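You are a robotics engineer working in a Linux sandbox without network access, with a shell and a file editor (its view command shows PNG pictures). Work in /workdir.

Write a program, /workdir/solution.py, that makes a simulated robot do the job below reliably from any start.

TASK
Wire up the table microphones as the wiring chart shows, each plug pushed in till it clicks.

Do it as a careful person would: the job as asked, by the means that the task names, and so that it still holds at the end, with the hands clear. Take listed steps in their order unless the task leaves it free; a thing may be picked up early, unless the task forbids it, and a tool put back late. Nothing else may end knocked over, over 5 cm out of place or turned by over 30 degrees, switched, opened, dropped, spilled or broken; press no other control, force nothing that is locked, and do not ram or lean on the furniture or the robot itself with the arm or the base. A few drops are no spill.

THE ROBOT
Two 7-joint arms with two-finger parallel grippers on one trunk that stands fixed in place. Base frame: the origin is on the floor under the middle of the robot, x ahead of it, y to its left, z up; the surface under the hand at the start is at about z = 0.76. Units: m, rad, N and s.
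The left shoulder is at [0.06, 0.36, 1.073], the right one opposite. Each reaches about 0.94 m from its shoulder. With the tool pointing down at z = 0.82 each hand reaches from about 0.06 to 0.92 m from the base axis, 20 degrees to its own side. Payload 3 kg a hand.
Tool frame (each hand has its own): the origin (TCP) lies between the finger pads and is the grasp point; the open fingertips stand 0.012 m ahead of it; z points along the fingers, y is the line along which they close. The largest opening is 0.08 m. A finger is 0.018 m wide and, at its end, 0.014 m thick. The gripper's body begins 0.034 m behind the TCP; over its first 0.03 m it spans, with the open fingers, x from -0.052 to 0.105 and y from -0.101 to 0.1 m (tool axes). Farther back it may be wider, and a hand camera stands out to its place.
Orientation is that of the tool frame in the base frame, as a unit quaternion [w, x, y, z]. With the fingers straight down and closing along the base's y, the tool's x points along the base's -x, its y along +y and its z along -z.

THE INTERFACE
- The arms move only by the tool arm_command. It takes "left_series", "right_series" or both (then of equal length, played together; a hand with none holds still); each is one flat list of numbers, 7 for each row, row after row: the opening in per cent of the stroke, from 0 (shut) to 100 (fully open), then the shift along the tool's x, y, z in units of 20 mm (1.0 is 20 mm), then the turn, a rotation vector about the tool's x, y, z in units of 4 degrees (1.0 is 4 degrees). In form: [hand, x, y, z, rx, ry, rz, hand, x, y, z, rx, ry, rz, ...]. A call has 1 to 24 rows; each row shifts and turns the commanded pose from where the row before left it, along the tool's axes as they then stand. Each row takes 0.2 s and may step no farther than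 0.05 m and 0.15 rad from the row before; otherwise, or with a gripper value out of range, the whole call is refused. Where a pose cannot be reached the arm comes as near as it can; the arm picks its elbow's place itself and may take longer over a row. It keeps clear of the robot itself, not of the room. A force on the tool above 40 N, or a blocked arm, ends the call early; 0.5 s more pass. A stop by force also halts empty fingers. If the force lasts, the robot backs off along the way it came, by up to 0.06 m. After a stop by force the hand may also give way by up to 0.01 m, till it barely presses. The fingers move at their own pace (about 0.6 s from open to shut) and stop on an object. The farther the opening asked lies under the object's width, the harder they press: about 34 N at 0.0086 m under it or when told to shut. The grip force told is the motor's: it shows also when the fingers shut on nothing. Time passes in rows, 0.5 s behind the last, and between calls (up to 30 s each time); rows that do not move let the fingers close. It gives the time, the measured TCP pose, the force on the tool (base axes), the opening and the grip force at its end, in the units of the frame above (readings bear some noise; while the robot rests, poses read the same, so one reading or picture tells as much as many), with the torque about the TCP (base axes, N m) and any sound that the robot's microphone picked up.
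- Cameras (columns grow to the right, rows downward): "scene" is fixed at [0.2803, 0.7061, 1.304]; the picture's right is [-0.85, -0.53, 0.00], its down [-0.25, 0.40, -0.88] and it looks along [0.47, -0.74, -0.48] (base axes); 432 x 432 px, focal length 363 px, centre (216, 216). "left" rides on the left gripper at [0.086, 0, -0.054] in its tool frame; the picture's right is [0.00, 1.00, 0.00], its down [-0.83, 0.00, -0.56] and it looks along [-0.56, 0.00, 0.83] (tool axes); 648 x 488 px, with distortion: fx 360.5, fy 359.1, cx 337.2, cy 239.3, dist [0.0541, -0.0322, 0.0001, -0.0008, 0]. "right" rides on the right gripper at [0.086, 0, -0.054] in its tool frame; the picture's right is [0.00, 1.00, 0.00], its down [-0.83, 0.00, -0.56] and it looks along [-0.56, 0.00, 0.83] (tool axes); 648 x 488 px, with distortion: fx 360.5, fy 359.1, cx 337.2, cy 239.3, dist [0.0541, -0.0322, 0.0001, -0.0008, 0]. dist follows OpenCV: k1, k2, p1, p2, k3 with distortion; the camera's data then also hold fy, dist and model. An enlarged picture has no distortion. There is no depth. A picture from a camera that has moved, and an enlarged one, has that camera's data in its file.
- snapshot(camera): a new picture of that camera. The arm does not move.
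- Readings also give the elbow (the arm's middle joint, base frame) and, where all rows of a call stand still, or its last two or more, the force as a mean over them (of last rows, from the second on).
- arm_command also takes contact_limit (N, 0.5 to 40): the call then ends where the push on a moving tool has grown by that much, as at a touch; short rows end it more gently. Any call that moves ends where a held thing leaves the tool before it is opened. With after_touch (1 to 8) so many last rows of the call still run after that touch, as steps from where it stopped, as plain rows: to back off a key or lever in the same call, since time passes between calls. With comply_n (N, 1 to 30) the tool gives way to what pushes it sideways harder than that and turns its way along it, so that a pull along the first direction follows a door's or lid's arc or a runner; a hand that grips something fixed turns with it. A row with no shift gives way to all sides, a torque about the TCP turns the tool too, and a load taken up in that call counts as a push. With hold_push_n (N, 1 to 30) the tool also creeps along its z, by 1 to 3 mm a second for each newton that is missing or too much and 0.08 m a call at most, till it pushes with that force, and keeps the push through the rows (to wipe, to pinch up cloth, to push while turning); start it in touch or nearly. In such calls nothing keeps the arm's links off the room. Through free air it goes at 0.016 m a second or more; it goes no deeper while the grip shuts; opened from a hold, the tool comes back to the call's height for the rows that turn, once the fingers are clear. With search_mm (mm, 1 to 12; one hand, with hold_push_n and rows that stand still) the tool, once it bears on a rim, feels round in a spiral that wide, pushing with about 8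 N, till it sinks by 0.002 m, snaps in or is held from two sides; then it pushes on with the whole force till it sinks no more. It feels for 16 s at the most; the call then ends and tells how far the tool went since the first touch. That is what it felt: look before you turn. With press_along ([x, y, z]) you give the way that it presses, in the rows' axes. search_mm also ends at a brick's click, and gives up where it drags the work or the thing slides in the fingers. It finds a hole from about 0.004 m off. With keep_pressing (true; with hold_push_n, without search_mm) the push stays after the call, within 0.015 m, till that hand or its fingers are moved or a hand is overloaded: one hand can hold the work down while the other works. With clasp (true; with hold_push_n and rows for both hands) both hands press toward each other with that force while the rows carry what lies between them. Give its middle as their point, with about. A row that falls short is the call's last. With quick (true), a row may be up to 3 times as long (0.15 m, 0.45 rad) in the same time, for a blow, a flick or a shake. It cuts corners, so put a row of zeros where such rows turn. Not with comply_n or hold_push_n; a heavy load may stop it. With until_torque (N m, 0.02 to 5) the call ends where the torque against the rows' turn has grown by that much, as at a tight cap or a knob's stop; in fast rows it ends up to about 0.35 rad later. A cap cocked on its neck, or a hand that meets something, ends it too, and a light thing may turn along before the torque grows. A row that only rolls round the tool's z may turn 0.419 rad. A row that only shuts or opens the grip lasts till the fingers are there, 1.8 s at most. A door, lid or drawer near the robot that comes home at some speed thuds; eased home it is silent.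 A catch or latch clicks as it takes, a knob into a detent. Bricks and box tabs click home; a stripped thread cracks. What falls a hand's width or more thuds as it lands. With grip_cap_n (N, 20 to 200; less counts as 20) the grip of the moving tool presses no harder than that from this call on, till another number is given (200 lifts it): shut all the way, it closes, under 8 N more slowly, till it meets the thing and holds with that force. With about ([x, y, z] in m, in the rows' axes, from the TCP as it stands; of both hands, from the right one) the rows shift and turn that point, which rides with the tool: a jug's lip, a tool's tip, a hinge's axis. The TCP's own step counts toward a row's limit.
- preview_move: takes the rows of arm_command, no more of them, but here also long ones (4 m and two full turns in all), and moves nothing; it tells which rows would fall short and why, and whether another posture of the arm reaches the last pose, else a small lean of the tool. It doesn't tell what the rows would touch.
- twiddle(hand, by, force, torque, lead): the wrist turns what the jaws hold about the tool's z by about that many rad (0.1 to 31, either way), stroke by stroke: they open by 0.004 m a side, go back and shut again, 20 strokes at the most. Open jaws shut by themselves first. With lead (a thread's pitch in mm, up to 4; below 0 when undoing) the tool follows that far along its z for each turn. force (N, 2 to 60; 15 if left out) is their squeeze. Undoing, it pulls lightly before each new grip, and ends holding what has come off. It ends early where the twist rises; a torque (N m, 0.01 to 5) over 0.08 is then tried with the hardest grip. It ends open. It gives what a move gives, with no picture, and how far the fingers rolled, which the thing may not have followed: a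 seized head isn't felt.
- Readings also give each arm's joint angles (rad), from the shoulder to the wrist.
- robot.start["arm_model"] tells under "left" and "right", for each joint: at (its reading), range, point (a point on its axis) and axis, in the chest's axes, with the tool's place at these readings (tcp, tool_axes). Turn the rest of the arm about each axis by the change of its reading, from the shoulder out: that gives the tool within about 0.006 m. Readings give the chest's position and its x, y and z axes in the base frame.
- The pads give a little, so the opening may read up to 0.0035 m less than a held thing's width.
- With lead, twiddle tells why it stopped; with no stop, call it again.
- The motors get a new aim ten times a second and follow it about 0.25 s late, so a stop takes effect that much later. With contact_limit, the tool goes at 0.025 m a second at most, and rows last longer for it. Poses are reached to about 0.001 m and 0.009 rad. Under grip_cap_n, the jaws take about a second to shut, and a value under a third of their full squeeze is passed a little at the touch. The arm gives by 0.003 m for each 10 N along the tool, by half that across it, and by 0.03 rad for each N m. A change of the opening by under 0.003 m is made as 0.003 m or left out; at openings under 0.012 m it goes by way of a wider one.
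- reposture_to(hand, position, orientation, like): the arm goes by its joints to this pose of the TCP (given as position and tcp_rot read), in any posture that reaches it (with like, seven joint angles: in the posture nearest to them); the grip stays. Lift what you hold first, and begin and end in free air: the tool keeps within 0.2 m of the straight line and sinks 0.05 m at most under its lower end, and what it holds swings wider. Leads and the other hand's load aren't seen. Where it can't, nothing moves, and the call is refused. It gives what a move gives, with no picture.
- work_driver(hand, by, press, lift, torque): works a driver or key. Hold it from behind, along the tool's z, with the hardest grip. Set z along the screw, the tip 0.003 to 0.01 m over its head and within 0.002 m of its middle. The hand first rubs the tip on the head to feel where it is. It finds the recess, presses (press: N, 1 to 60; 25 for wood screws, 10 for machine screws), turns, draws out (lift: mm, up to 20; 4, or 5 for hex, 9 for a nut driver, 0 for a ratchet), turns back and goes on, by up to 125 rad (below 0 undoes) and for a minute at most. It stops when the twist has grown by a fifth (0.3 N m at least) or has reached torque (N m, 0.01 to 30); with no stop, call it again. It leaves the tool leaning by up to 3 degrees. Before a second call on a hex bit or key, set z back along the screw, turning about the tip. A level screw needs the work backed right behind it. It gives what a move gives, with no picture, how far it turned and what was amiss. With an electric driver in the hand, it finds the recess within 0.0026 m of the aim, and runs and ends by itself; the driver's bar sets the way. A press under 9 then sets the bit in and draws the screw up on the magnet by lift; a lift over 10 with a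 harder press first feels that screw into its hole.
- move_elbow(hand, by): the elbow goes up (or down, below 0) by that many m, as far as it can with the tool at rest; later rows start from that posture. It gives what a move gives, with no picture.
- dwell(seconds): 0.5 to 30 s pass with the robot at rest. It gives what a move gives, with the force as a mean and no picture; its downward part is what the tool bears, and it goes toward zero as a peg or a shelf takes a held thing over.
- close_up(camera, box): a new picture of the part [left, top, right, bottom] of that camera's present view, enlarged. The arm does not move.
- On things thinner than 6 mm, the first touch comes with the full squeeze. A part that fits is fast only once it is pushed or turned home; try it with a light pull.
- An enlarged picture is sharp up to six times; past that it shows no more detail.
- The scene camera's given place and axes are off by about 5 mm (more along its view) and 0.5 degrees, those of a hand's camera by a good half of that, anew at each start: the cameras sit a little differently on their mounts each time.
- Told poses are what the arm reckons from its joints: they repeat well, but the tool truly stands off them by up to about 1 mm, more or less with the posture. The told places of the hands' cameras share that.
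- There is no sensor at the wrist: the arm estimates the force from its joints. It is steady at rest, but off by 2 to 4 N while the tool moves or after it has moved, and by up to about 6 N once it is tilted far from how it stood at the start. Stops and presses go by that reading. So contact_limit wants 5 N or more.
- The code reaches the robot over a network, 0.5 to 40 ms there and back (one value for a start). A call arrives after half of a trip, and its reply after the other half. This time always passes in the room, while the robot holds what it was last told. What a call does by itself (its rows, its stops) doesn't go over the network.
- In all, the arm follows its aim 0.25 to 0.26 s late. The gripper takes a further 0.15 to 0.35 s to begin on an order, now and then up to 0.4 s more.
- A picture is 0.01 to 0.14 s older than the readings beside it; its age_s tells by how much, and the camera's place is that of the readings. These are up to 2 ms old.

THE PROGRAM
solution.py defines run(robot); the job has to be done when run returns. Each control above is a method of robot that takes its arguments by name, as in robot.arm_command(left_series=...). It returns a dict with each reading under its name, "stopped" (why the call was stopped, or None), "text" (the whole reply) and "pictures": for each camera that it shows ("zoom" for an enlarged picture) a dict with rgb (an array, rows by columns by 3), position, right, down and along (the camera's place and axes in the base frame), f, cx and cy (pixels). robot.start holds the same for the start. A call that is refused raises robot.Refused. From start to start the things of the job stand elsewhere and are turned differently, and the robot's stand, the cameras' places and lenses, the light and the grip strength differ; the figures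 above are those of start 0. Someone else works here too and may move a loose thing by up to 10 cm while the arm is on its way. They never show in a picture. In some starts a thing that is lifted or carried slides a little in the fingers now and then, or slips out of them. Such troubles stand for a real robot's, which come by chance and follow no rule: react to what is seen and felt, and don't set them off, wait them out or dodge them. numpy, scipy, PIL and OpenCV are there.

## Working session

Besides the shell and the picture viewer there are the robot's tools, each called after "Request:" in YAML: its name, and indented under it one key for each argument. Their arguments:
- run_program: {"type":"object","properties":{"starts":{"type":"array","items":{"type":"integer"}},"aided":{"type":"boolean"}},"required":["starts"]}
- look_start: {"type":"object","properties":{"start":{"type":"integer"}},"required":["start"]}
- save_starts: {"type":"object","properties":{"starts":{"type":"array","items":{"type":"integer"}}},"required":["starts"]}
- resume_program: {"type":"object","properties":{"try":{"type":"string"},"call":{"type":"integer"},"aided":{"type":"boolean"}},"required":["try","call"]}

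Start 0 reads:
t: 0.0
left_position: [0.4935, 0.1484, 1.1147]
left_tcp_rot: [0.0, 0.001, 1.0, 0.0]
left_force: [0.0, 0.0, 0.0]
left_ft_torque: [0.0, 0.0, 0.0]
left_opening: 0.08
left_grasp_force: 0.0
left_joint angles: [0.326, -0.229, 0.119, 2.208, 0.03, 1.161, 0.429]
left_elbow: [0.0649, 0.348, 1.399]
right_position: [0.5458, -0.2196, 1.1108]
right_tcp_rot: [0.0, 0.0, 1.0, 0.0]
right_force: [0.0, 0.0, 0.0]
right_ft_torque: [0.0, 0.0, 0.0]
right_opening: 0.08
right_grasp_force: 0.1
right_joint angles: [0.187, -0.154, 0.089, 2.142, 0.016, 1.154, 0.269]
right_elbow: [0.0908, -0.347, 1.398]
chest position: [-0.0001, 0.0, 1.073]
chest axes: [[1.0, -0.0004, 0.0], [0.0004, 1.0, 0.0], [0.0, 0.0, 1.0]]
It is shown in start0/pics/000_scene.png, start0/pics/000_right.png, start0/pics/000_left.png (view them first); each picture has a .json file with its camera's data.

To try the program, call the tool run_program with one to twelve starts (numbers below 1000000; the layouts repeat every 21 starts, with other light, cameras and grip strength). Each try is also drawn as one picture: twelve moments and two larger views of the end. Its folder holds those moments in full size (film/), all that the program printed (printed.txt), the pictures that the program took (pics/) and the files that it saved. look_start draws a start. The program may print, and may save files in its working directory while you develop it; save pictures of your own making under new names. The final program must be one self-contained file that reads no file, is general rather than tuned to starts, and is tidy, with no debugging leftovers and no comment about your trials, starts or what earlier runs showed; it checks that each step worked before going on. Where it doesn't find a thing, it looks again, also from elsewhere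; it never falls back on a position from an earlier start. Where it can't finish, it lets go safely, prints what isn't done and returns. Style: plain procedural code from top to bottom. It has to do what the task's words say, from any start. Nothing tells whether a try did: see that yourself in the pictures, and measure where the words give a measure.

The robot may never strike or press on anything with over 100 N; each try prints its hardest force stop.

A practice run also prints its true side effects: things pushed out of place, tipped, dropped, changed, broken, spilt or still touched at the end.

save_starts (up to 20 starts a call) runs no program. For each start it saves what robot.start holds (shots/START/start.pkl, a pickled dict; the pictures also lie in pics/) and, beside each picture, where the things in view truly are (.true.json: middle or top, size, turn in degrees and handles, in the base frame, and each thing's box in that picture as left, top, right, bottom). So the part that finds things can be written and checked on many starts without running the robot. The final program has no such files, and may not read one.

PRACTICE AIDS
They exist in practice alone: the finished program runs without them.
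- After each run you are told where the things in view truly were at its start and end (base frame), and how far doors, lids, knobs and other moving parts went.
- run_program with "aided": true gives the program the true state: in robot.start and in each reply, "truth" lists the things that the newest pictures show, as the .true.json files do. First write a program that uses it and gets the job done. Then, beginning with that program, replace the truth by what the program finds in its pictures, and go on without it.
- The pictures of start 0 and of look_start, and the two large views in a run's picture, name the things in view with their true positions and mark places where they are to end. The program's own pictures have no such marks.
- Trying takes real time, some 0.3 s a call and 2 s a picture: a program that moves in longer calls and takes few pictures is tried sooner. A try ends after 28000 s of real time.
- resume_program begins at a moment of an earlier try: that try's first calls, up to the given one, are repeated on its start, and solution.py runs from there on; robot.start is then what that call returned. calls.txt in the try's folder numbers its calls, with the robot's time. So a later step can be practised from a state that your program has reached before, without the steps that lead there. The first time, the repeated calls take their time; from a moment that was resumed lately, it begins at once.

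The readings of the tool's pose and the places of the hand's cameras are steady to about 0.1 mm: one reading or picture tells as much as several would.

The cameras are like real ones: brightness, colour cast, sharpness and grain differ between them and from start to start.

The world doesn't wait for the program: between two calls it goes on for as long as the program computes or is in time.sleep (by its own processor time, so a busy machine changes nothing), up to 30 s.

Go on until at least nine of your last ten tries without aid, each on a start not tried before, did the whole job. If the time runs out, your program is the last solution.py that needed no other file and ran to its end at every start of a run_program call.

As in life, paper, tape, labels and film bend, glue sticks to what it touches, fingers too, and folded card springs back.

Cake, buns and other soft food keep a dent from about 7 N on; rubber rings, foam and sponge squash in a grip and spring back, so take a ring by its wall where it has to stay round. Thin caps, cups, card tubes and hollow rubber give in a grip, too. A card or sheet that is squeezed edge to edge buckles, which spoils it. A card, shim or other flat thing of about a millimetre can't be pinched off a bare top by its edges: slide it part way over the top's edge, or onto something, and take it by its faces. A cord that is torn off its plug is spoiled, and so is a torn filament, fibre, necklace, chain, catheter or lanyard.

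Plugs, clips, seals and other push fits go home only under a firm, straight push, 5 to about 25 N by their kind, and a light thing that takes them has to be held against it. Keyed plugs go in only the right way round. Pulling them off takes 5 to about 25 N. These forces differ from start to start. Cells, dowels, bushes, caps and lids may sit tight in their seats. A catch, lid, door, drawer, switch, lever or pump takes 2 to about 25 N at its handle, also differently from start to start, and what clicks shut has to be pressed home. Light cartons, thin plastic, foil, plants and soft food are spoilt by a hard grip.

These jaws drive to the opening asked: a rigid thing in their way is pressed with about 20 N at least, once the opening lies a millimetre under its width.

```bash
cd /workdir; ls -laR . | head -50; cat start0/pics/*.json; nproc; python3 -V
```

```text
.:
total 16
drwxr-xr-x  4 agent agent 4096 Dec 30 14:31 .
drwxr-xr-x 22 root  root  4096 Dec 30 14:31 ..
drwxr-xr-x  2 agent agent 4096 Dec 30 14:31 pics
drwxr-xr-x  3 agent agent 4096 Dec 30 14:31 start0

./pics:
total 8
drwxr-xr-x 2 agent agent 4096 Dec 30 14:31 .
drwxr-xr-x 4 agent agent 4096 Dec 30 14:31 ..

./start0:
total 12
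drwxr-xr-x 3 agent agent 4096 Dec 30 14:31 .
drwxr-xr-x 4 agent agent 4096 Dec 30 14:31 ..
drwxr-xr-x 2 agent agent 4096 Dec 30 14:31 pics

./start0/pics:
total 1236
drwxr-xr-x 2 agent agent   4096 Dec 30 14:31 .
drwxr-xr-x 3 agent agent   4096 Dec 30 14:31 ..
-rw-r--r-- 1 agent agent    274 Jan  1  1970 000_left.json
-rw-r--r-- 1 agent agent 461730 Jan  1  1970 000_left.png
-rw-r--r-- 1 agent agent    273 Jan  1  1970 000_right.json
-rw-r--r-- 1 agent agent 440268 Jan  1  1970 000_right.png
-rw-r--r-- 1 agent agent    197 Jan  1  1970 000_scene.json
-rw-r--r-- 1 agent agent 337788 Jan  1  1970 000_scene.png
{"position": [0.4071, 0.1479, 1.1689], "right": [0.0009, 1.0, 0.0005], "down": [0.8275, -0.0011, 0.5615], "along": [0.5615, -0.0001, -0.8275], "f": 360.5, "cx": 337.2, "cy": 239.3, "fy": 359.1, "dist": [0.0541, -0.0322, 0.0001, -0.0008, 0], "model": "radial", "age_s": 0.04}{"position": [0.4585, -0.2196, 1.1646], "right": [0.0001, 1.0, 0.0003], "down": [0.827, -0.0003, 0.5621], "along": [0.5621, 0.0002, -0.827], "f": 360.5, "cx": 337.2, "cy": 239.3, "fy": 359.1, "dist": [0.0541, -0.0322, 0.0001, -0.0008, 0], "model": "radial", "age_s": 0.037}{"position": [0.2803, 0.7061, 1.304], "right": [-0.8462, -0.5329, 0.0], "down": [-0.2547, 0.4045, -0.8783], "along": [0.468, -0.7432, -0.4781], "f": 363.1, "cx": 216.0, "cy": 216.0, "age_s": 0.034}2
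Python 3.13.15
```

View /workdir/start0/pics/000_scene.png

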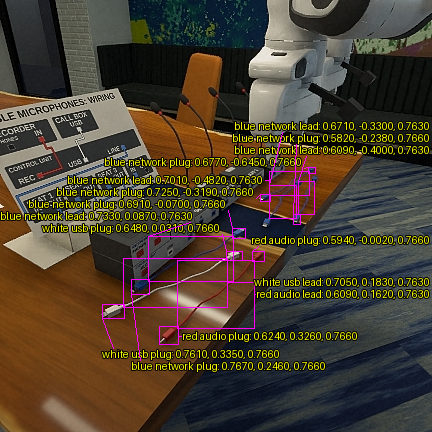

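View /workdir/start0/pics/000_left.png

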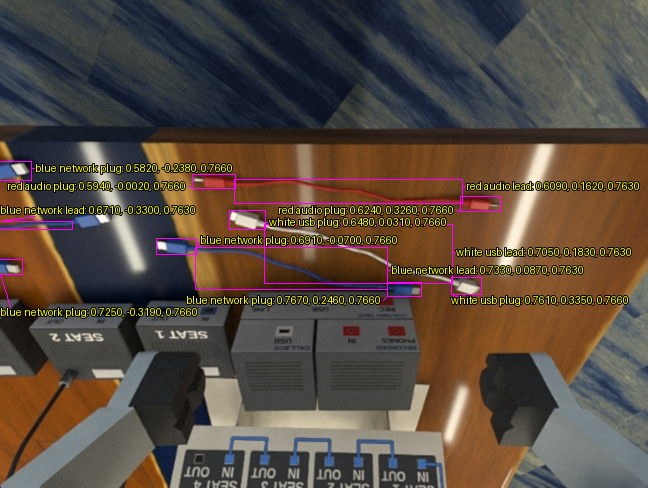

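View /workdir/start0/pics/000_right.png

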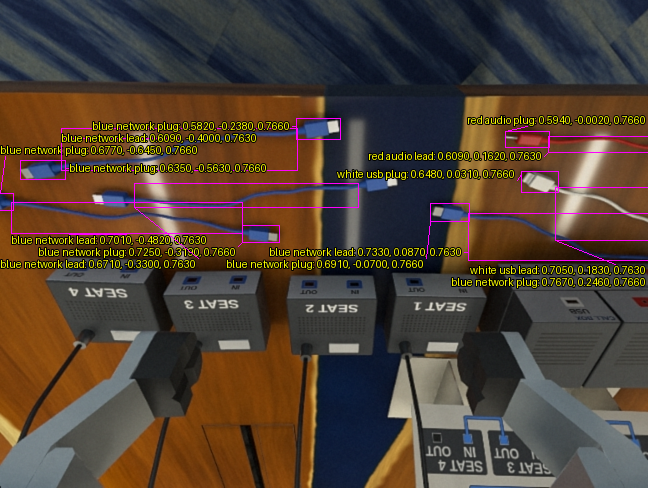

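Request:
save_starts:
  starts: [0,1,2,3,4,5,6,7,8,9,10,11,12,13,14,15,16,17,18,19]

```text
shots/0: start.pkl, pics/000_scene.true.json, pics/000_right.true.json, pics/000_left.true.json
shots/1: start.pkl, pics/000_scene.true.json, pics/000_right.true.json, pics/000_left.true.json
shots/2: start.pkl, pics/000_scene.true.json, pics/000_right.true.json, pics/000_left.true.json
shots/3: start.pkl, pics/000_scene.true.json, pics/000_right.true.json, pics/000_left.true.json
shots/4: start.pkl, pics/000_scene.true.json, pics/000_right.true.json, pics/000_left.true.json
shots/5: start.pkl, pics/000_scene.true.json, pics/000_right.true.json, pics/000_left.true.json
shots/6: start.pkl, pics/000_scene.true.json, pics/000_right.true.json, pics/000_left.true.json
shots/7: start.pkl, pics/000_scene.true.json, pics/000_right.true.json, pics/000_left.true.json
shots/8: start.pkl, pics/000_scene.true.json, pics/000_right.true.json, pics/000_left.true.json
shots/9: start.pkl, pics/000_scene.true.json, pics/000_right.true.json, pics/000_left.true.json
shots/10: start.pkl, pics/000_scene.true.json, pics/000_right.true.json, pics/000_left.true.json
shots/11: start.pkl, pics/000_scene.true.json, pics/000_right.true.json, pics/000_left.true.json
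shots/12: start.pkl, pics/000_scene.true.json, pics/000_right.true.json, pics/000_left.true.json
shots/13: start.pkl, pics/000_scene.true.json, pics/000_right.true.json, pics/000_left.true.json
shots/14: start.pkl, pics/000_scene.true.json, pics/000_right.true.json, pics/000_left.true.json
shots/15: start.pkl, pics/000_scene.true.json, pics/000_right.true.json, pics/000_left.true.json
shots/16: start.pkl, pics/000_scene.true.json, pics/000_right.true.json, pics/000_left.true.json
shots/17: start.pkl, pics/000_scene.true.json, pics/000_right.true.json, pics/000_left.true.json
shots/18: start.pkl, pics/000_scene.true.json, pics/000_right.true.json, pics/000_left.true.json
shots/19: start.pkl, pics/000_scene.true.json, pics/000_right.true.json, pics/000_left.true.json
```

Request:
look_start:
  start: 1

```text
t: 0.0
left_position: [0.5399, 0.1917, 1.0828]
left_tcp_rot: [0.0, 0.0, 1.0, 0.0]
left_force: [0.0, 0.0, 0.0]
left_ft_torque: [0.0, 0.0, 0.0]
left_opening: 0.08
left_grasp_force: 0.2
left_joint angles: [0.206, -0.126, 0.127, 2.183, 0.017, 1.084, 0.323]
left_elbow: [0.0988, 0.341, 1.397]
right_position: [0.5446, -0.2923, 1.1531]
right_tcp_rot: [0.0, 0.0, 1.0, 0.0]
right_force: [0.0, 0.0, 0.0]
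right_ft_torque: [0.0, 0.0, 0.0]
right_opening: 0.08
right_grasp_force: 0.1
right_joint angles: [0.054, -0.223, 0.077, 2.105, 0.017, 1.258, 0.124]
right_elbow: [0.0699, -0.3529, 1.399]
chest position: [0.0, 0.0, 1.0729]
chest axes: [[1.0, 0.0, 0.0], [0.0, 1.0, 0.0], [0.0, 0.0, 1.0]]
pictures: runs/002_start1/pics/000_scene.png, runs/002_start1/pics/000_right.png, runs/002_start1/pics/000_left.png
```

```bash
cd /workdir; ls shots/0 shots/0/pics; python3 -c "
import pickle,pprint
d=pickle.load(open('shots/0/start.pkl','rb'))
for k,v in d.items():
    if k=='pictures':
        for c,p in v.items(): print(c,{a:(b.shape if a=='rgb' else b) for a,b in p.items()})
    else: print(k,v)
"; cat shots/0/pics/000_scene.true.json; echo; cat shots/0/pics/000_left.true.json; pip list 2>/dev/null
```

```text
shots/0:
pics
start.pkl

shots/0/pics:
000_left.json
000_left.png
000_left.true.json
000_right.json
000_right.png
000_right.true.json
000_scene.json
000_scene.png
000_scene.true.json
stopped None
text t: 0.0
left_position: [0.4935, 0.1484, 1.1147]
left_tcp_rot: [0.0, 0.001, 1.0, 0.0]
left_force: [0.0, 0.0, 0.0]
left_ft_torque: [0.0, 0.0, 0.0]
left_opening: 0.08
left_grasp_force: 0.0
left_joint angles: [0.326, -0.229, 0.119, 2.208, 0.03, 1.161, 0.429]
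left_elbow: [0.0649, 0.348, 1.399]
right_position: [0.5458, -0.2196, 1.1108]
right_tcp_rot: [0.0, 0.0, 1.0, 0.0]
right_force: [0.0, 0.0, 0.0]
right_ft_torque: [0.0, 0.0, 0.0]
right_opening: 0.08
right_grasp_force: 0.1
right_joint angles: [0.187, -0.154, 0.089, 2.142, 0.016, 1.154, 0.269]
right_elbow: [0.0908, -0.347, 1.398]
chest position: [-0.0001, 0.0, 1.073]
chest axes: [[1.0, -0.0004, 0.0], [0.0004, 1.0, 0.0], [0.0, 0.0, 1.0]]
t 0.0
left_position [0.4935, 0.1484, 1.1147]
left_tcp_rot [0.0, 0.001, 1.0, 0.0]
left_force [0.0, 0.0, 0.0]
left_ft_torque [0.0, 0.0, 0.0]
left_opening 0.08
left_grasp_force 0.0
left_joint angles [0.326, -0.229, 0.119, 2.208, 0.03, 1.161, 0.429]
left_elbow [0.0649, 0.348, 1.399]
right_position [0.5458, -0.2196, 1.1108]
right_tcp_rot [0.0, 0.0, 1.0, 0.0]
right_force [0.0, 0.0, 0.0]
right_ft_torque [0.0, 0.0, 0.0]
right_opening 0.08
right_grasp_force 0.1
right_joint angles [0.187, -0.154, 0.089, 2.142, 0.016, 1.154, 0.269]
right_elbow [0.0908, -0.347, 1.398]
chest position [-0.0001, 0.0, 1.073]
chest axes [[1.0, -0.0004, 0.0], [0.0004, 1.0, 0.0], [0.0, 0.0, 1.0]]
scene {'position': array([0.2803, 0.7061, 1.304 ]), 'right': array([-0.8462, -0.5329,  0.    ]), 'down': array([-0.2547,  0.4045, -0.8783]), 'along': array([ 0.468 , -0.7432, -0.4781]), 'f': 363.1, 'cx': 216.0, 'cy': 216.0, 'age_s': 0.034, 'rgb': (432, 432, 3)}
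right {'position': array([ 0.4585, -0.2196,  1.1646]), 'right': array([1.e-04, 1.e+00, 3.e-04]), 'down': array([ 8.270e-01, -3.000e-04,  5.621e-01]), 'along': array([ 5.621e-01,  2.000e-04, -8.270e-01]), 'f': 360.5, 'cx': 337.2, 'cy': 239.3, 'fy': 359.1, 'dist': array([ 0.0541, -0.0322,  0.0001, -0.0008,  0.    ]), 'model': 'radial', 'age_s': 0.037, 'rgb': (488, 648, 3)}
left {'position': array([0.4071, 0.1479, 1.1689]), 'right': array([9.e-04, 1.e+00, 5.e-04]), 'down': array([ 0.8275, -0.0011,  0.5615]), 'along': array([ 5.615e-01, -1.000e-04, -8.275e-01]), 'f': 360.5, 'cx': 337.2, 'cy': 239.3, 'fy': 359.1, 'dist': array([ 0.0541, -0.0322,  0.0001, -0.0008,  0.    ]), 'model': 'radial', 'age_s': 0.04, 'rgb': (488, 648, 3)}
arm_model {'left': {'at': [0.32638, -0.22864, 0.11868, 2.20854, 0.02932, 1.16099, 0.42953], 'range': [[-2.86234, 2.86234], [-1.72788, 1.72788], [-2.86234, 2.86234], [0.10472, 3.03687], [-2.86234, 2.86234], [-0.57596, 3.12414], [-3.64774, 2.07694]], 'point': [[0.06, 0.36, 0.0], [0.06, 0.36, 0.0], [-0.0078, 0.383, 0.3078], [0.0646, 0.3481, 0.3263], [0.4135, 0.1853, 0.2487], [0.4135, 0.1853, 0.2487], [0.4934, 0.1486, 0.1417]], 'axis': [[0.0, 0.0, -1.0], [0.3206, 0.9472, 0.0], [0.2147, -0.0727, -0.974], [0.4276, 0.9036, 0.0268], [-0.8333, 0.3825, 0.3991], [0.4171, 0.9089, -0.0001], [0.0006, -0.0002, 1.0]], 'slides': [False, False, False, False, False, False, False], 'tcp': [0.4933, 0.1487, 0.0417], 'tool_axes': [[-1.0, 0.0008, 0.0006], [0.0008, 1.0, 0.0002], [-0.0006, 0.0002, -1.0]]}, 'right': {'at': [0.18692, -0.15429, 0.08971, 2.14134, 0.01501, 1.15384, 0.26965], 'range': [[-2.86234, 2.86234], [-1.72788, 1.72788], [-2.86234, 2.86234], [0.10472, 3.03687], [-2.86234, 2.86234], [-0.57596, 3.12414], [-3.64774, 2.07694]], 'point': [[0.06, -0.36, 0.0], [0.06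, -0.36, 0.0], [0.0123, -0.369, 0.3122], [0.0907, -0.3467, 0.3249], [0.461, -0.243, 0.2448], [0.461, -0.243, 0.2448], [0.5458, -0.2196, 0.1379]], 'axis': [[0.0, 0.0, 1.0], [-0.1859, 0.9826, 0.0], [-0.151, -0.0286, 0.9881], [-0.2722, 0.9621, -0.0138], [0.8814, 0.2436, -0.4048], [-0.2664, 0.9639, -0.0001], [0.0001, 0.0, -1.0]], 'slides': [False, False, False, False, False, False, False], 'tcp': [0.5458, -0.2196, 0.0379], 'tool_axes': [[-1.0, -0.0001, -0.0001], [-0.0001, 1.0, 0.0], [0.0001, 0.0, -1.0]]}}
{"time_s": 0.0, "things": [{"name": "red audio lead", "centre": [0.609, 0.162, 0.763], "corners": [[0.596, 0.021, 0.766], [0.622, 0.303, 0.766], [0.622, 0.303, 0.766], [0.596, 0.021, 0.766]], "top_z": 0.766, "box": [177, 260, 254, 328]}, {"name": "red audio plug", "centre": [0.624, 0.326, 0.766], "size": [0.013, 0.013, 0.05], "yaw": -5.0, "tilt": 90, "foot_top_z": [0.76, 0.773], "box": [159, 326, 178, 344]}, {"name": "red audio plug", "centre": [0.594, -0.002, 0.766], "size": [0.013, 0.013, 0.05], "yaw": 175.0, "tilt": 90, "foot_top_z": [0.76, 0.773], "box": [252, 251, 264, 261]}, {"name": "white usb lead", "centre": [0.705, 0.183, 0.763], "corners": [[0.655, 0.05, 0.766], [0.754, 0.316, 0.766], [0.754, 0.316, 0.766], [0.655, 0.05, 0.766]], "top_z": 0.766, "box": [123, 258, 227, 307]}, {"name": "white usb plug", "centre": [0.761, 0.335, 0.766], "size": [0.016, 0.013, 0.045], "yaw": -20.0, "tilt": 90, "foot_top_z": [0.76, 0.773], "box": [102, 304, 124, 318]}, {"name": "white usb plug", "centre": [0.648, 0.031, 0.766], "size": [0.016, 0.013, 0.045], "yaw": 160.0, "tilt": 90, "foot_top_z": [0.76, 0.773], "box": [226, 251, 242, 260]}, {"name": "blue network lead", "centre": [0.733, 0.087, 0.763], "corners": [[0.695, -0.048, 0.766], [0.766, 0.224, 0.766], [0.766, 0.224, 0.766],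 [0.695, -0.048, 0.766]], "top_z": 0.766, "box": [148, 236, 233, 281]}, {"name": "blue network plug", "centre": [0.767, 0.246, 0.766], "size": [0.016, 0.013, 0.049], "yaw": -4.0, "tilt": 90, "foot_top_z": [0.76, 0.773], "box": [131, 279, 149, 294]}, {"name": "blue network plug", "centre": [0.691, -0.07, 0.766], "size": [0.016, 0.013, 0.049], "yaw": 170.0, "tilt": 90, "foot_top_z": [0.76, 0.773], "box": [232, 228, 245, 238]}, {"name": "blue network lead", "centre": [0.701, -0.482, 0.763], "corners": [[0.68, -0.622, 0.766], [0.722, -0.342, 0.766], [0.722, -0.342, 0.766], [0.68, -0.622, 0.766]], "top_z": 0.766, "box": [269, 171, 309, 195]}, {"name": "blue network plug", "centre": [0.725, -0.319, 0.766], "size": [0.016, 0.013, 0.049], "yaw": -9.0, "tilt": 90, "foot_top_z": [0.76, 0.773], "box": [260, 194, 270, 201]}, {"name": "blue network plug", "centre": [0.677, -0.645, 0.766], "size": [0.016, 0.013, 0.049], "yaw": 171.0, "tilt": 90, "foot_top_z": [0.76, 0.773], "box": [308, 167, 315, 173]}, {"name": "blue network lead", "centre": [0.609, -0.4, 0.763], "corners": [[0.632, -0.54, 0.766], [0.632, -0.54, 0.766], [0.586, -0.26, 0.766], [0.586, -0.26, 0.766]], "top_z": 0.766, "box": [298, 181, 314, 214]}, {"name": "blue network plug", "centre": [0.582, -0.238, 0.766], "size": [0.016, 0.013, 0.049], "yaw": 9.0, "tilt": 90, "foot_top_z": [0.76, 0.773], "box": [293, 214, 300, 224]}, {"name": "blue network plug", "centre": [0.635, -0.563, 0.766], "size": [0.016, 0.013, 0.049], "yaw": -171.0, "tilt": 90, "foot_top_z": [0.76, 0.773]}, {"name": "blue network lead", "centre": [0.671, -0.33, 0.763], "corners": [[0.675, -0.471, 0.766], [0.675, -0.471, 0.766], [0.652, -0.189, 0.766], [0.652, -0.189, 0.766]], "top_z": 0.766, "box": [269, 185, 296, 218]}]}
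{"time_s": 0.0, "things": [{"name": "red audio lead", "centre": [0.609, 0.162, 0.763], "corners": [[0.596, 0.021, 0.766], [0.622, 0.303, 0.766], [0.622, 0.303, 0.766], [0.596, 0.021, 0.766]], "top_z": 0.766, "box": [234, 179, 462, 203]}, {"name": "red audio plug", "centre": [0.624, 0.326, 0.766], "size": [0.013, 0.013, 0.05], "yaw": -5.0, "tilt": 90, "foot_top_z": [0.76, 0.773], "box": [460, 196, 500, 211]}, {"name": "red audio plug", "centre": [0.594, -0.002, 0.766], "size": [0.013, 0.013, 0.05], "yaw": 175.0, "tilt": 90, "foot_top_z": [0.76, 0.773], "box": [192, 174, 235, 188]}, {"name": "white usb lead", "centre": [0.705, 0.183, 0.763], "corners": [[0.655, 0.05, 0.766], [0.754, 0.316, 0.766], [0.754, 0.316, 0.766], [0.655, 0.05, 0.766]], "top_z": 0.766, "box": [264, 224, 452, 283]}, {"name": "white usb plug", "centre": [0.761, 0.335, 0.766], "size": [0.016, 0.013, 0.045], "yaw": -20.0, "tilt": 90, "foot_top_z": [0.76, 0.773], "box": [451, 277, 481, 294]}, {"name": "white usb plug", "centre": [0.648, 0.031, 0.766], "size": [0.016, 0.013, 0.045], "yaw": 160.0, "tilt": 90, "foot_top_z": [0.76, 0.773], "box": [229, 210, 265, 229]}, {"name": "blue network lead", "centre": [0.733, 0.087, 0.763], "corners": [[0.695, -0.048, 0.766], [0.766, 0.224, 0.766], [0.766, 0.224, 0.766], [0.695, -0.048, 0.766]], "top_z": 0.766, "box": [195, 247, 387, 289]}, {"name": "blue network plug", "centre": [0.767, 0.246, 0.766], "size": [0.016, 0.013, 0.049], "yaw": -4.0, "tilt": 90, "foot_top_z": [0.76, 0.773], "box": [387, 282, 421, 296]}, {"name": "blue network plug", "centre": [0.691, -0.07, 0.766], "size": [0.016, 0.013, 0.049], "yaw": 170.0, "tilt": 90, "foot_top_z": [0.76, 0.773], "box": [156, 238, 196, 254]}, {"name": "blue network lead", "centre": [0.701, -0.482, 0.763], "corners": [[0.68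, -0.622, 0.766], [0.722, -0.342, 0.766], [0.722, -0.342, 0.766], [0.68, -0.622, 0.766]], "top_z": 0.766}, {"name": "blue network plug", "centre": [0.725, -0.319, 0.766], "size": [0.016, 0.013, 0.049], "yaw": -9.0, "tilt": 90, "foot_top_z": [0.76, 0.773], "box": [-2, 259, 22, 274]}, {"name": "blue network plug", "centre": [0.677, -0.645, 0.766], "size": [0.016, 0.013, 0.049], "yaw": 171.0, "tilt": 90, "foot_top_z": [0.76, 0.773]}, {"name": "blue network lead", "centre": [0.609, -0.4, 0.763], "corners": [[0.632, -0.54, 0.766], [0.632, -0.54, 0.766], [0.586, -0.26, 0.766], [0.586, -0.26, 0.766]], "top_z": 0.766}, {"name": "blue network plug", "centre": [0.582, -0.238, 0.766], "size": [0.016, 0.013, 0.049], "yaw": 9.0, "tilt": 90, "foot_top_z": [0.76, 0.773], "box": [-2, 161, 31, 180]}, {"name": "blue network plug", "centre": [0.635, -0.563, 0.766], "size": [0.016, 0.013, 0.049], "yaw": -171.0, "tilt": 90, "foot_top_z": [0.76, 0.773]}, {"name": "blue network lead", "centre": [0.671, -0.33, 0.763], "corners": [[0.675, -0.471, 0.766], [0.675, -0.471, 0.766], [0.652, -0.189, 0.766], [0.652, -0.189, 0.766]], "top_z": 0.766, "box": [-2, 221, 72, 229]}]}
```

```bash
cd /workdir; mkdir -p v; python3 -c "
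from PIL import Image
for n,cam,cols in (('sc','scene',4),):
  for part in range(2):
    ims=[Image.open(f'shots/{i}/pics/000_{cam}.png') for i in range(part*10,part*10+10)]
    w,h=ims[0].size
    M=Image.new('RGB',(w*cols,h*3))
    for i,im in enumerate(ims): M.paste(im,((i%cols)*w,(i//cols)*h))
    M.save(f'v/{n}{part}.png')
"
```

```text
(no output)
```

View /workdir/v/sc0.png

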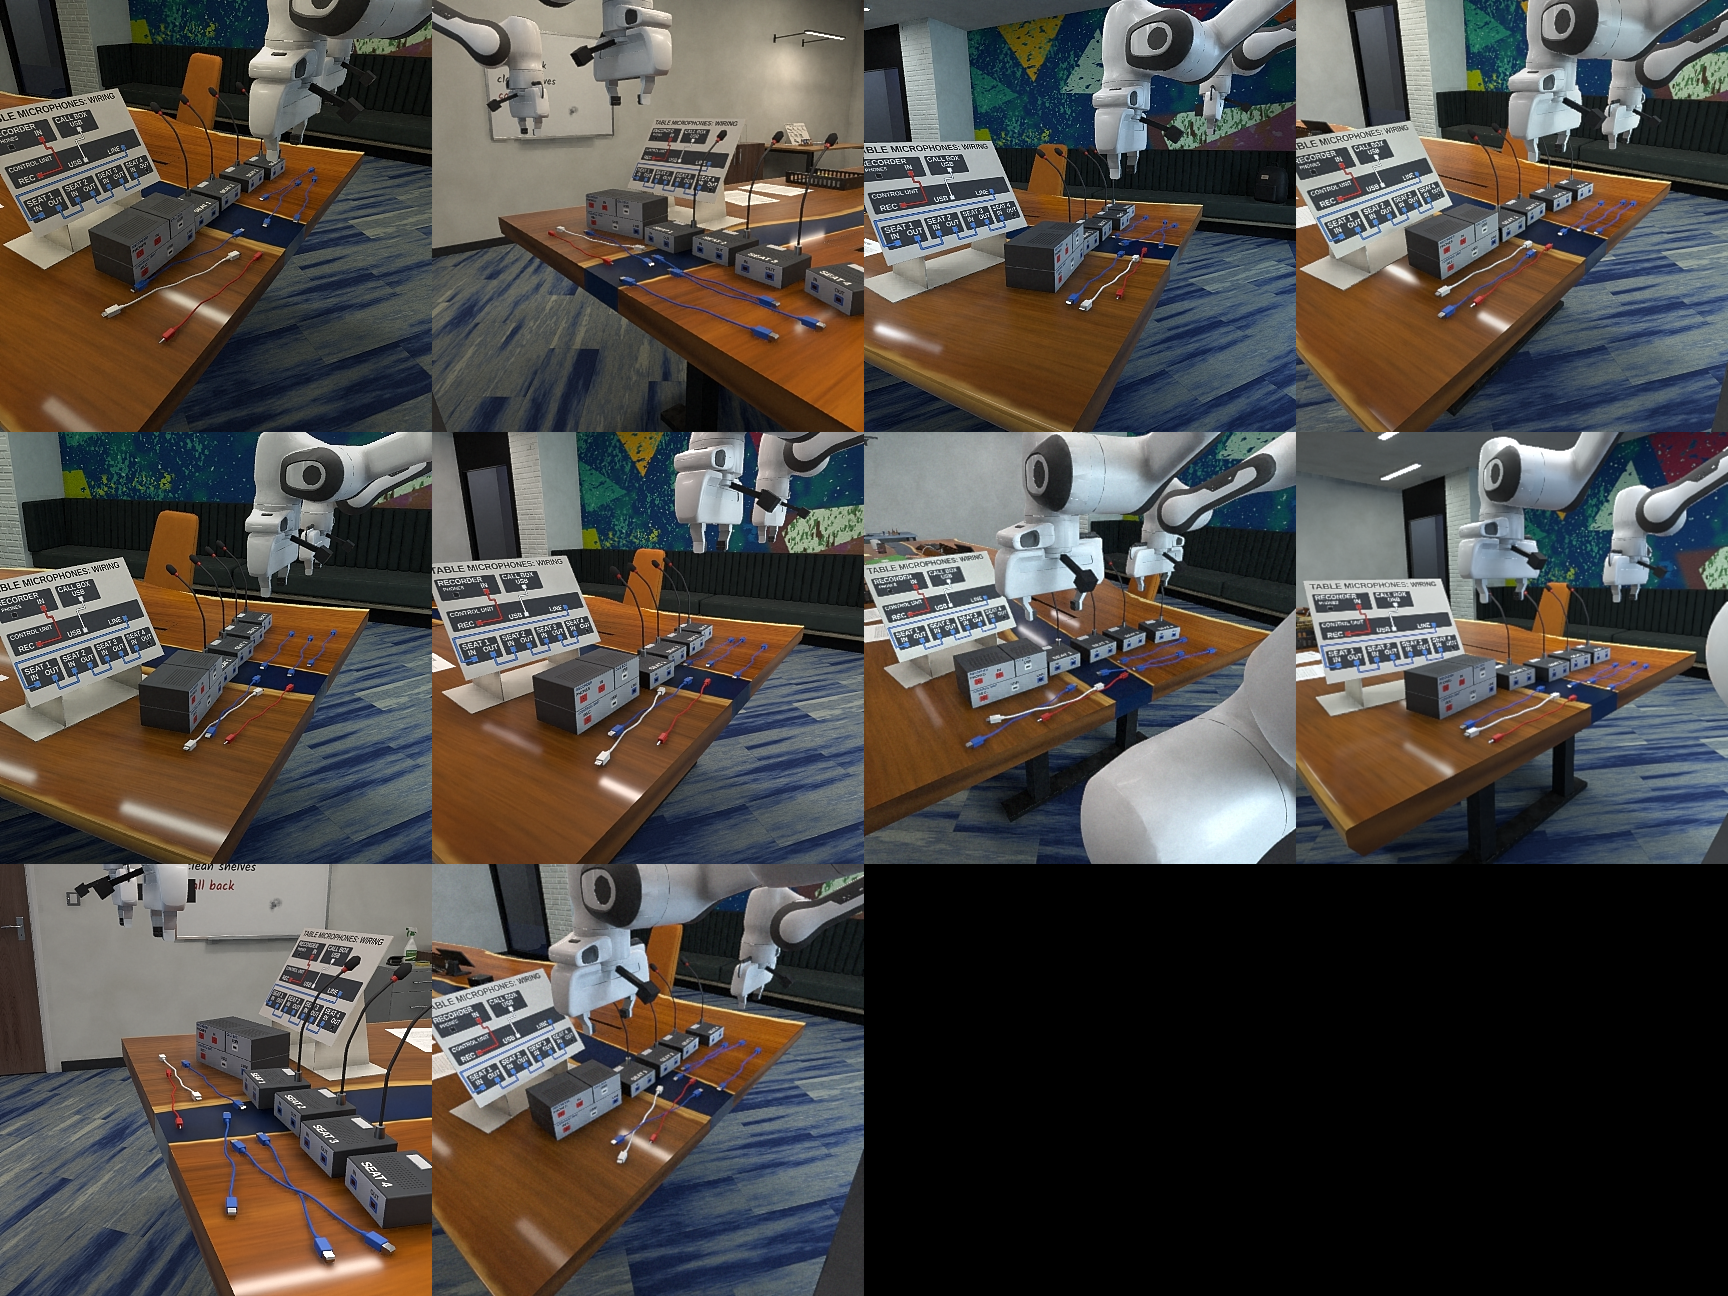

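View /workdir/v/sc1.png

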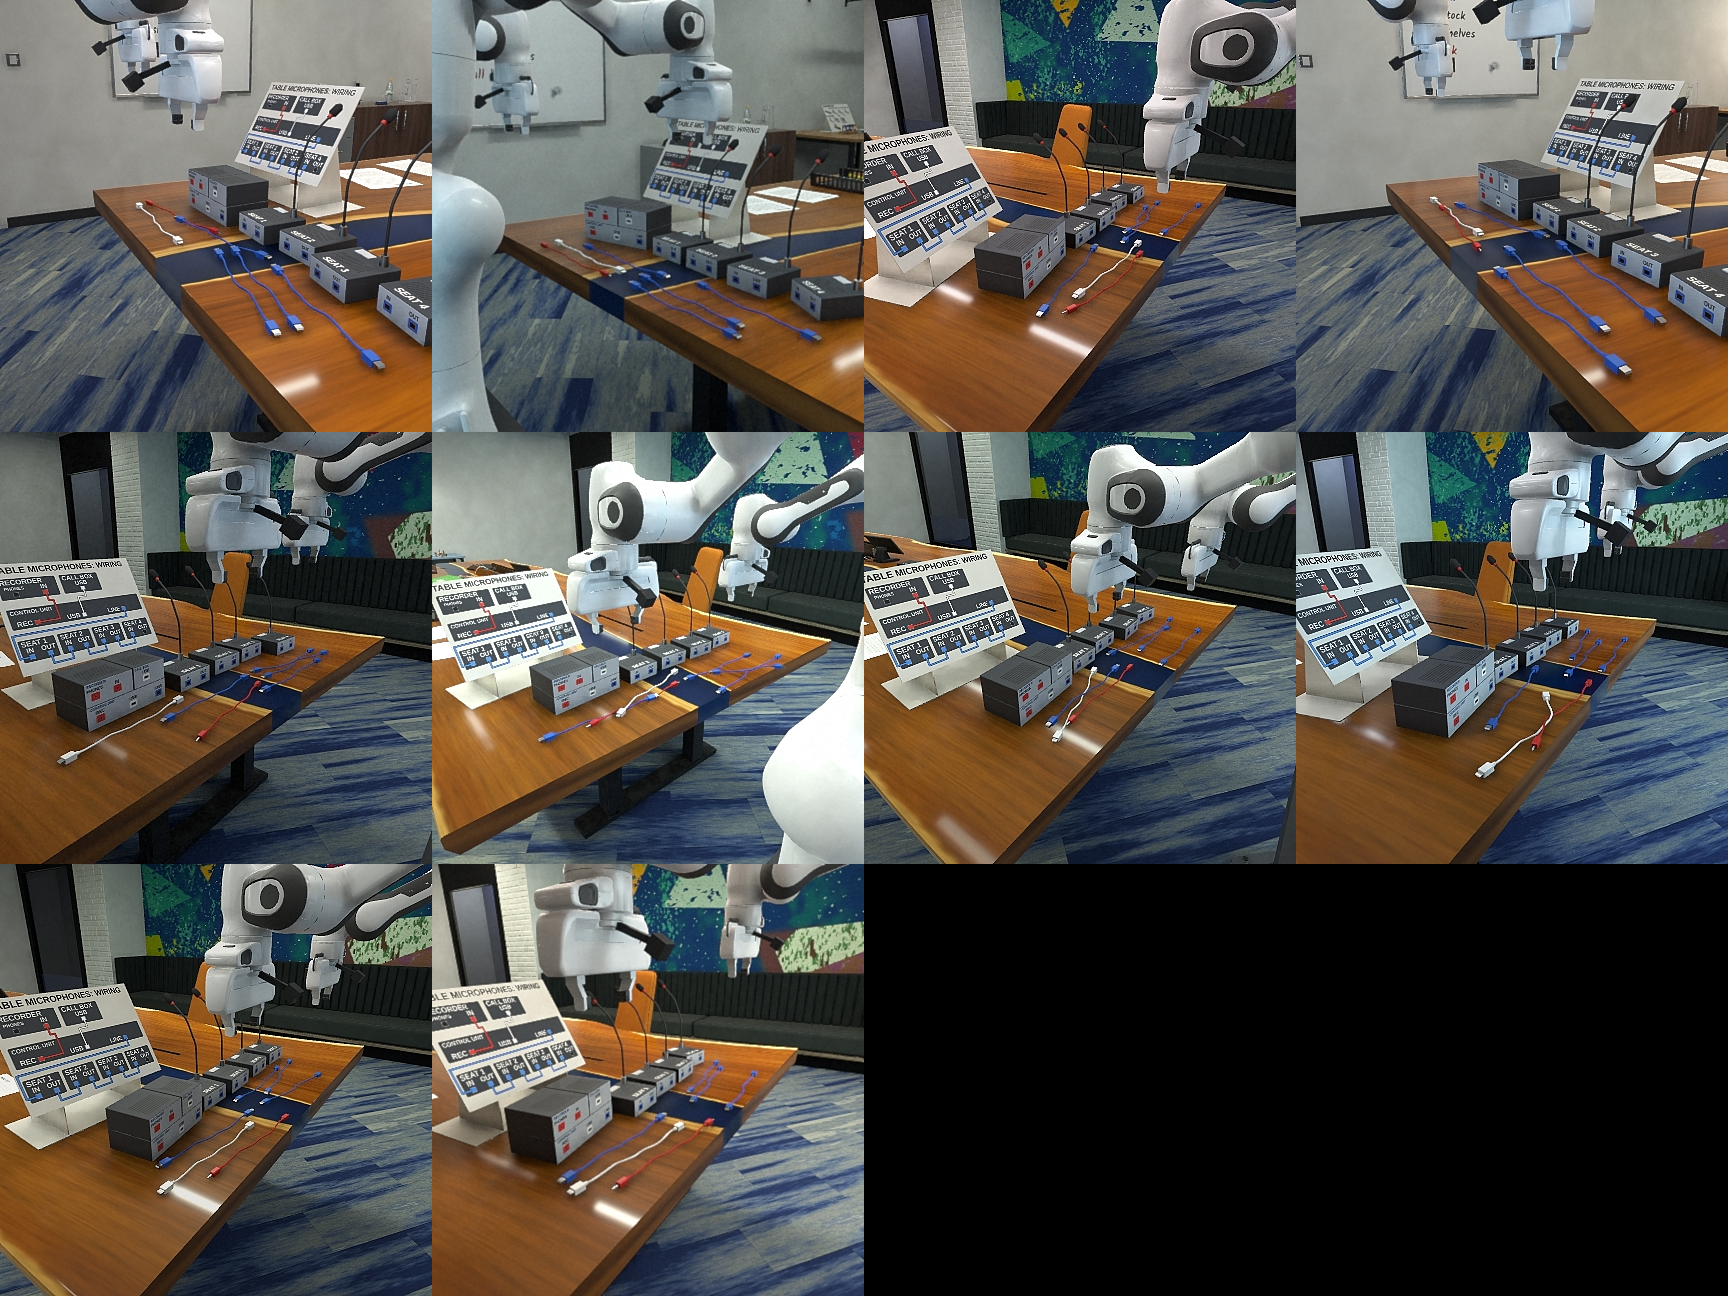

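```bash
cd /workdir; python3 -c "
from PIL import Image
for part in range(4):
    M=Image.new('RGB',(648*2+10,400*5))
    for k,i in enumerate(range(part*5,part*5+5)):
        M.paste(Image.open(f'shots/{i}/pics/000_right.png').crop((0,40,648,436)),(0,k*400))
        M.paste(Image.open(f'shots/{i}/pics/000_left.png').crop((0,40,648,436)),(658,k*400))
    M.save(f'v/h{part}.png')
"
python3 - <<'E'
import json,glob
for i in range(20):
    th={}
    for c in ('scene','left','right'):
        for t in json.load(open(f'/workdir/shots/{i}/pics/000_{c}.true.json'))['things']:
            th[(t['name'],tuple(t['centre']))]=t
    print(i,len(th),set(k[0] for k in th if 'plug' not in k[0] and 'lead' not in k[0]))
    print('   ',[(k[0][0],k[1],t['yaw'],t['tilt']) for k,t in th.items() if 'plug' in k[0]])
E
```

```text
0 16 set()
    [('r', (0.624, 0.326, 0.766), -5.0, 90), ('r', (0.594, -0.002, 0.766), 175.0, 90), ('w', (0.761, 0.335, 0.766), -20.0, 90), ('w', (0.648, 0.031, 0.766), 160.0, 90), ('b', (0.767, 0.246, 0.766), -4.0, 90), ('b', (0.691, -0.07, 0.766), 170.0, 90), ('b', (0.725, -0.319, 0.766), -9.0, 90), ('b', (0.677, -0.645, 0.766), 171.0, 90), ('b', (0.582, -0.238, 0.766), 9.0, 90), ('b', (0.635, -0.563, 0.766), -171.0, 90)]
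1 16 set()
    [('r', (0.603, 0.24, 0.766), 1.0, 90), ('r', (0.611, -0.09, 0.766), -179.0, 90), ('w', (0.648, 0.265, 0.766), 8.0, 90), ('w', (0.736, -0.047, 0.766), -163.0, 90), ('b', (0.701, 0.172, 0.766), 10.0, 90), ('b', (0.686, -0.154, 0.766), 171.0, 90), ('b', (0.724, -0.148, 0.766), 1.0, 90), ('b', (0.743, -0.476, 0.766), -176.0, 90), ('b', (0.58, -0.228, 0.766), 10.0, 90), ('b', (0.637, -0.552, 0.766), -170.0, 90)]
2 16 set()
    [('r', (0.613, 0.159, 0.766), 5.0, 90), ('r', (0.64, -0.169, 0.766), -175.0, 90), ('w', (0.662, 0.238, 0.766), -3.0, 90), ('w', (0.646, -0.086, 0.766), 177.0, 90), ('b', (0.701, 0.225, 0.766), -1.0, 90), ('b', (0.698, -0.104, 0.766), 179.0, 90), ('b', (0.722, -0.217, 0.766), -20.0, 90), ('b', (0.606, -0.525, 0.767), 160.0, 89), ('b', (0.602, -0.238, 0.766), 9.0, 90), ('b', (0.654, -0.563, 0.766), -171.0, 90)]
3 16 set()
    [('r', (0.657, 0.269, 0.766), 2.0, 90), ('r', (0.666, -0.061, 0.766), -178.0, 90), ('w', (0.75, 0.288, 0.766), -4.0, 90), ('w', (0.728, -0.036, 0.766), 176.0, 90), ('b', (0.685, 0.337, 0.766), 0.0, 90), ('b', (0.686, 0.008, 0.766), -180.0, 90), ('b', (0.591, -0.255, 0.766), 0.0, 90), ('b', (0.591, -0.584, 0.766), 180.0, 90), ('b', (0.645, -0.242, 0.766), -3.0, 90), ('b', (0.626, -0.57, 0.766), 177.0, 90)]
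4 16 set()
    [('r', (0.669, 0.291, 0.766), -8.0, 90), ('r', (0.625, -0.036, 0.766), 172.0, 90), ('w', (0.739, 0.35, 0.766), -4.0, 90), ('w', (0.698, 0.028, 0.766), 164.0, 90), ('b', (0.721, 0.28, 0.767), 4.0, 89), ('b', (0.73, -0.048, 0.766), 177.0, 90), ('b', (0.618, -0.233, 0.766), 0.0, 90), ('b', (0.744, -0.155, 0.766), 2.0, 90), ('b', (0.755, -0.483, 0.766), -178.0, 90), ('b', (0.652, -0.135, 0.766), 5.0, 90)]
5 16 set()
    [('r', (0.605, 0.237, 0.766), 8.0, 90), ('r', (0.65, -0.09, 0.766), -172.0, 90), ('w', (0.665, 0.356, 0.766), 11.0, 90), ('w', (0.73, 0.038, 0.767), -167.0, 89), ('b', (0.705, 0.264, 0.766), 1.0, 90), ('b', (0.701, -0.065, 0.766), 180.0, 90), ('b', (0.596, -0.183, 0.766), 2.0, 90), ('b', (0.609, -0.512, 0.766), -178.0, 90), ('b', (0.768, -0.201, 0.766), -4.0, 90), ('b', (0.747, -0.529, 0.766), 176.0, 90)]
6 16 set()
    [('r', (0.597, 0.231, 0.766), 7.0, 90), ('r', (0.644, -0.096, 0.766), -172.0, 90), ('w', (0.666, 0.338, 0.767), -19.0, 90), ('w', (0.635, 0.017, 0.766), -177.0, 90), ('b', (0.608, 0.411, 0.766), 9.0, 90), ('b', (0.68, 0.09, 0.766), -169.0, 90), ('b', (0.696, -0.054, 0.766), -11.0, 90), ('b', (0.647, -0.379, 0.766), 174.0, 90), ('b', (0.649, -0.172, 0.766), -10.0, 90), ('b', (0.595, -0.496, 0.766), 170.0, 90)]
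7 16 set()
    [('r', (0.589, 0.206, 0.766), 4.0, 90), ('r', (0.61, -0.123, 0.766), -176.0, 90), ('w', (0.651, 0.222, 0.766), 2.0, 90), ('w', (0.66, -0.103, 0.766), -178.0, 90), ('b', (0.69, 0.202, 0.766), 7.0, 90), ('b', (0.733, -0.125, 0.766), -173.0, 90), ('b', (0.577, -0.29, 0.766), 5.0, 90), ('b', (0.605, -0.618, 0.766), -175.0, 90), ('b', (0.657, -0.306, 0.766), 1.0, 90), ('b', (0.661, -0.635, 0.766), -179.0, 90)]
8 16 set()
    [('r', (0.627, 0.117, 0.766), -7.0, 90), ('r', (0.587, -0.21, 0.766), 173.0, 90), ('w', (0.636, 0.255, 0.766), 4.0, 90), ('w', (0.656, -0.069, 0.766), -176.0, 90), ('b', (0.687, 0.18, 0.766), 8.0, 90), ('b', (0.732, -0.146, 0.766), -172.0, 90), ('b', (0.687, -0.208, 0.766), -15.0, 90), ('b', (0.599, -0.525, 0.766), 164.0, 90), ('b', (0.669, -0.342, 0.766), 10.0, 90), ('b', (0.758, -0.658, 0.766), -161.0, 90)]
9 16 set()
    [('r', (0.625, 0.111, 0.766), 13.0, 90), ('r', (0.697, -0.21, 0.766), -178.0, 90), ('w', (0.645, 0.213, 0.766), 20.0, 90), ('w', (0.755, -0.093, 0.766), -160.0, 90), ('b', (0.696, 0.171, 0.767), -8.0, 89), ('b', (0.646, -0.154, 0.766), 174.0, 90), ('b', (0.6, -0.238, 0.766), 2.0, 90), ('b', (0.612, -0.567, 0.766), -178.0, 90), ('b', (0.75, -0.202, 0.766), -2.0, 90), ('b', (0.741, -0.531, 0.766), 178.0, 90)]
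10 16 set()
    [('r', (0.668, 0.383, 0.766), 12.0, 90), ('r', (0.737, 0.06, 0.766), -168.0, 90), ('w', (0.631, 0.363, 0.766), -1.0, 90), ('w', (0.628, 0.038, 0.766), 179.0, 90), ('b', (0.694, 0.189, 0.766), 12.0, 90), ('b', (0.764, -0.133, 0.766), -168.0, 90), ('b', (0.681, -0.082, 0.766), -11.0, 90), ('b', (0.621, -0.405, 0.766), 169.0, 90), ('b', (0.722, -0.084, 0.766), -11.0, 90), ('b', (0.662, -0.407, 0.766), 169.0, 90)]
11 16 set()
    [('r', (0.59, 0.401, 0.766), 1.0, 90), ('r', (0.596, 0.071, 0.766), -179.0, 90), ('w', (0.638, 0.399, 0.766), 0.0, 90), ('w', (0.64, 0.074, 0.766), -180.0, 90), ('b', (0.687, 0.307, 0.766), 3.0, 90), ('b', (0.704, -0.021, 0.766), -177.0, 90), ('b', (0.608, -0.043, 0.766), -1.0, 90), ('b', (0.599, -0.372, 0.766), 179.0, 90), ('b', (0.659, -0.012, 0.766), -3.0, 90), ('b', (0.64, -0.341, 0.766), 177.0, 90)]
12 16 set()
    [('r', (0.649, 0.404, 0.766), -21.0, 90), ('r', (0.621, 0.078, 0.766), 177.0, 90), ('w', (0.665, 0.342, 0.766), -5.0, 90), ('w', (0.655, 0.016, 0.766), -180.0, 90), ('b', (0.698, 0.439, 0.766), 10.0, 90), ('b', (0.754, 0.115, 0.766), -170.0, 90), ('b', (0.613, -0.111, 0.766), -5.0, 90), ('b', (0.584, -0.438, 0.766), 175.0, 90), ('b', (0.698, 0.015, 0.766), 4.0, 90), ('b', (0.757, -0.306, 0.766), -170.0, 90)]
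13 16 set()
    [('r', (0.625, 0.258, 0.766), -2.0, 90), ('r', (0.597, -0.071, 0.766), 175.0, 90), ('w', (0.629, 0.343, 0.766), 5.0, 90), ('w', (0.635, 0.018, 0.766), -179.0, 90), ('b', (0.68, 0.256, 0.766), 14.0, 90), ('b', (0.761, -0.063, 0.766), -166.0, 90), ('b', (0.586, -0.216, 0.766), 2.0, 90), ('b', (0.598, -0.545, 0.766), -178.0, 90), ('b', (0.65, -0.123, 0.766), -2.0, 90), ('b', (0.637, -0.452, 0.766), 178.0, 90)]
14 16 set()
    [('r', (0.599, 0.185, 0.766), 12.0, 90), ('r', (0.669, -0.138, 0.766), -168.0, 90), ('w', (0.743, 0.41, 0.766), 5.0, 90), ('w', (0.77, 0.086, 0.766), -175.0, 90), ('b', (0.713, 0.172, 0.766), 3.0, 90), ('b', (0.73, -0.156, 0.766), -177.0, 90), ('b', (0.63, -0.12, 0.766), 0.0, 90), ('b', (0.629, -0.449, 0.766), 180.0, 90), ('b', (0.736, -0.231, 0.766), -17.0, 90), ('b', (0.649, -0.548, 0.766), 167.0, 90)]
15 16 set()
    [('r', (0.67, 0.311, 0.767), 5.0, 88), ('r', (0.693, -0.018, 0.766), -176.0, 90), ('w', (0.665, 0.222, 0.767), 26.0, 89), ('w', (0.762, -0.085, 0.766), -164.0, 90), ('b', (0.689, 0.431, 0.766), -2.0, 90), ('b', (0.673, 0.102, 0.768), 173.0, 90), ('b', (0.565, -0.105, 0.766), 8.0, 90), ('b', (0.547, -0.419, 0.766), 146.0, 85), ('b', (0.665, -0.198, 0.766), -32.0, 90), ('b', (0.598, -0.508, 0.766), -176.0, 90)]
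16 16 set()
    [('r', (0.666, 0.33, 0.766), 3.0, 90), ('r', (0.676, 0.0, 0.766), -178.0, 90), ('w', (0.656, 0.399, 0.766), 15.0, 90), ('w', (0.76, 0.091, 0.766), -163.0, 90), ('b', (0.703, 0.365, 0.766), 6.0, 90), ('b', (0.711, 0.037, 0.766), -176.0, 90), ('b', (0.601, -0.097, 0.766), -1.0, 90), ('b', (0.597, -0.426, 0.766), 179.0, 90), ('b', (0.778, -0.05, 0.766), -8.0, 90), ('b', (0.709, -0.371, 0.767), 166.0, 89)]
17 16 set()
    [('r', (0.572, 0.339, 0.767), 10.0, 88), ('r', (0.578, 0.013, 0.766), -177.0, 90), ('w', (0.61, 0.455, 0.766), -7.0, 90), ('w', (0.643, 0.146, 0.767), -147.0, 89), ('b', (0.687, 0.326, 0.766), 11.0, 90), ('b', (0.749, 0.003, 0.766), -169.0, 90), ('b', (0.577, -0.103, 0.766), 3.0, 90), ('b', (0.593, -0.432, 0.766), -177.0, 90), ('b', (0.651, -0.021, 0.766), 3.0, 90), ('b', (0.668, -0.35, 0.766), -177.0, 90)]
18 16 set()
    [('r', (0.613, 0.278, 0.766), -5.0, 90), ('r', (0.582, -0.051, 0.766), 175.0, 90), ('w', (0.669, 0.374, 0.766), -4.0, 90), ('w', (0.646, 0.05, 0.766), 176.0, 90), ('b', (0.728, 0.31, 0.766), -8.0, 90), ('b', (0.684, -0.016, 0.766), 172.0, 90), ('b', (0.674, -0.113, 0.766), -11.0, 90), ('b', (0.61, -0.435, 0.766), 169.0, 90), ('b', (0.756, -0.085, 0.766), -2.0, 90), ('b', (0.769, -0.414, 0.766), -170.0, 90)]
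19 16 set()
    [('r', (0.632, 0.299, 0.766), -7.0, 90), ('r', (0.591, -0.029, 0.766), 173.0, 90), ('w', (0.693, 0.354, 0.766), -8.0, 90), ('w', (0.648, 0.032, 0.766), 172.0, 90), ('b', (0.734, 0.337, 0.766), -3.0, 90), ('b', (0.715, 0.009, 0.766), 177.0, 90), ('b', (0.581, -0.147, 0.766), 5.0, 90), ('b', (0.608, -0.475, 0.766), -175.0, 90), ('b', (0.733, -0.21, 0.766), 8.0, 90), ('b', (0.779, -0.536, 0.766), -172.0, 90)]
```

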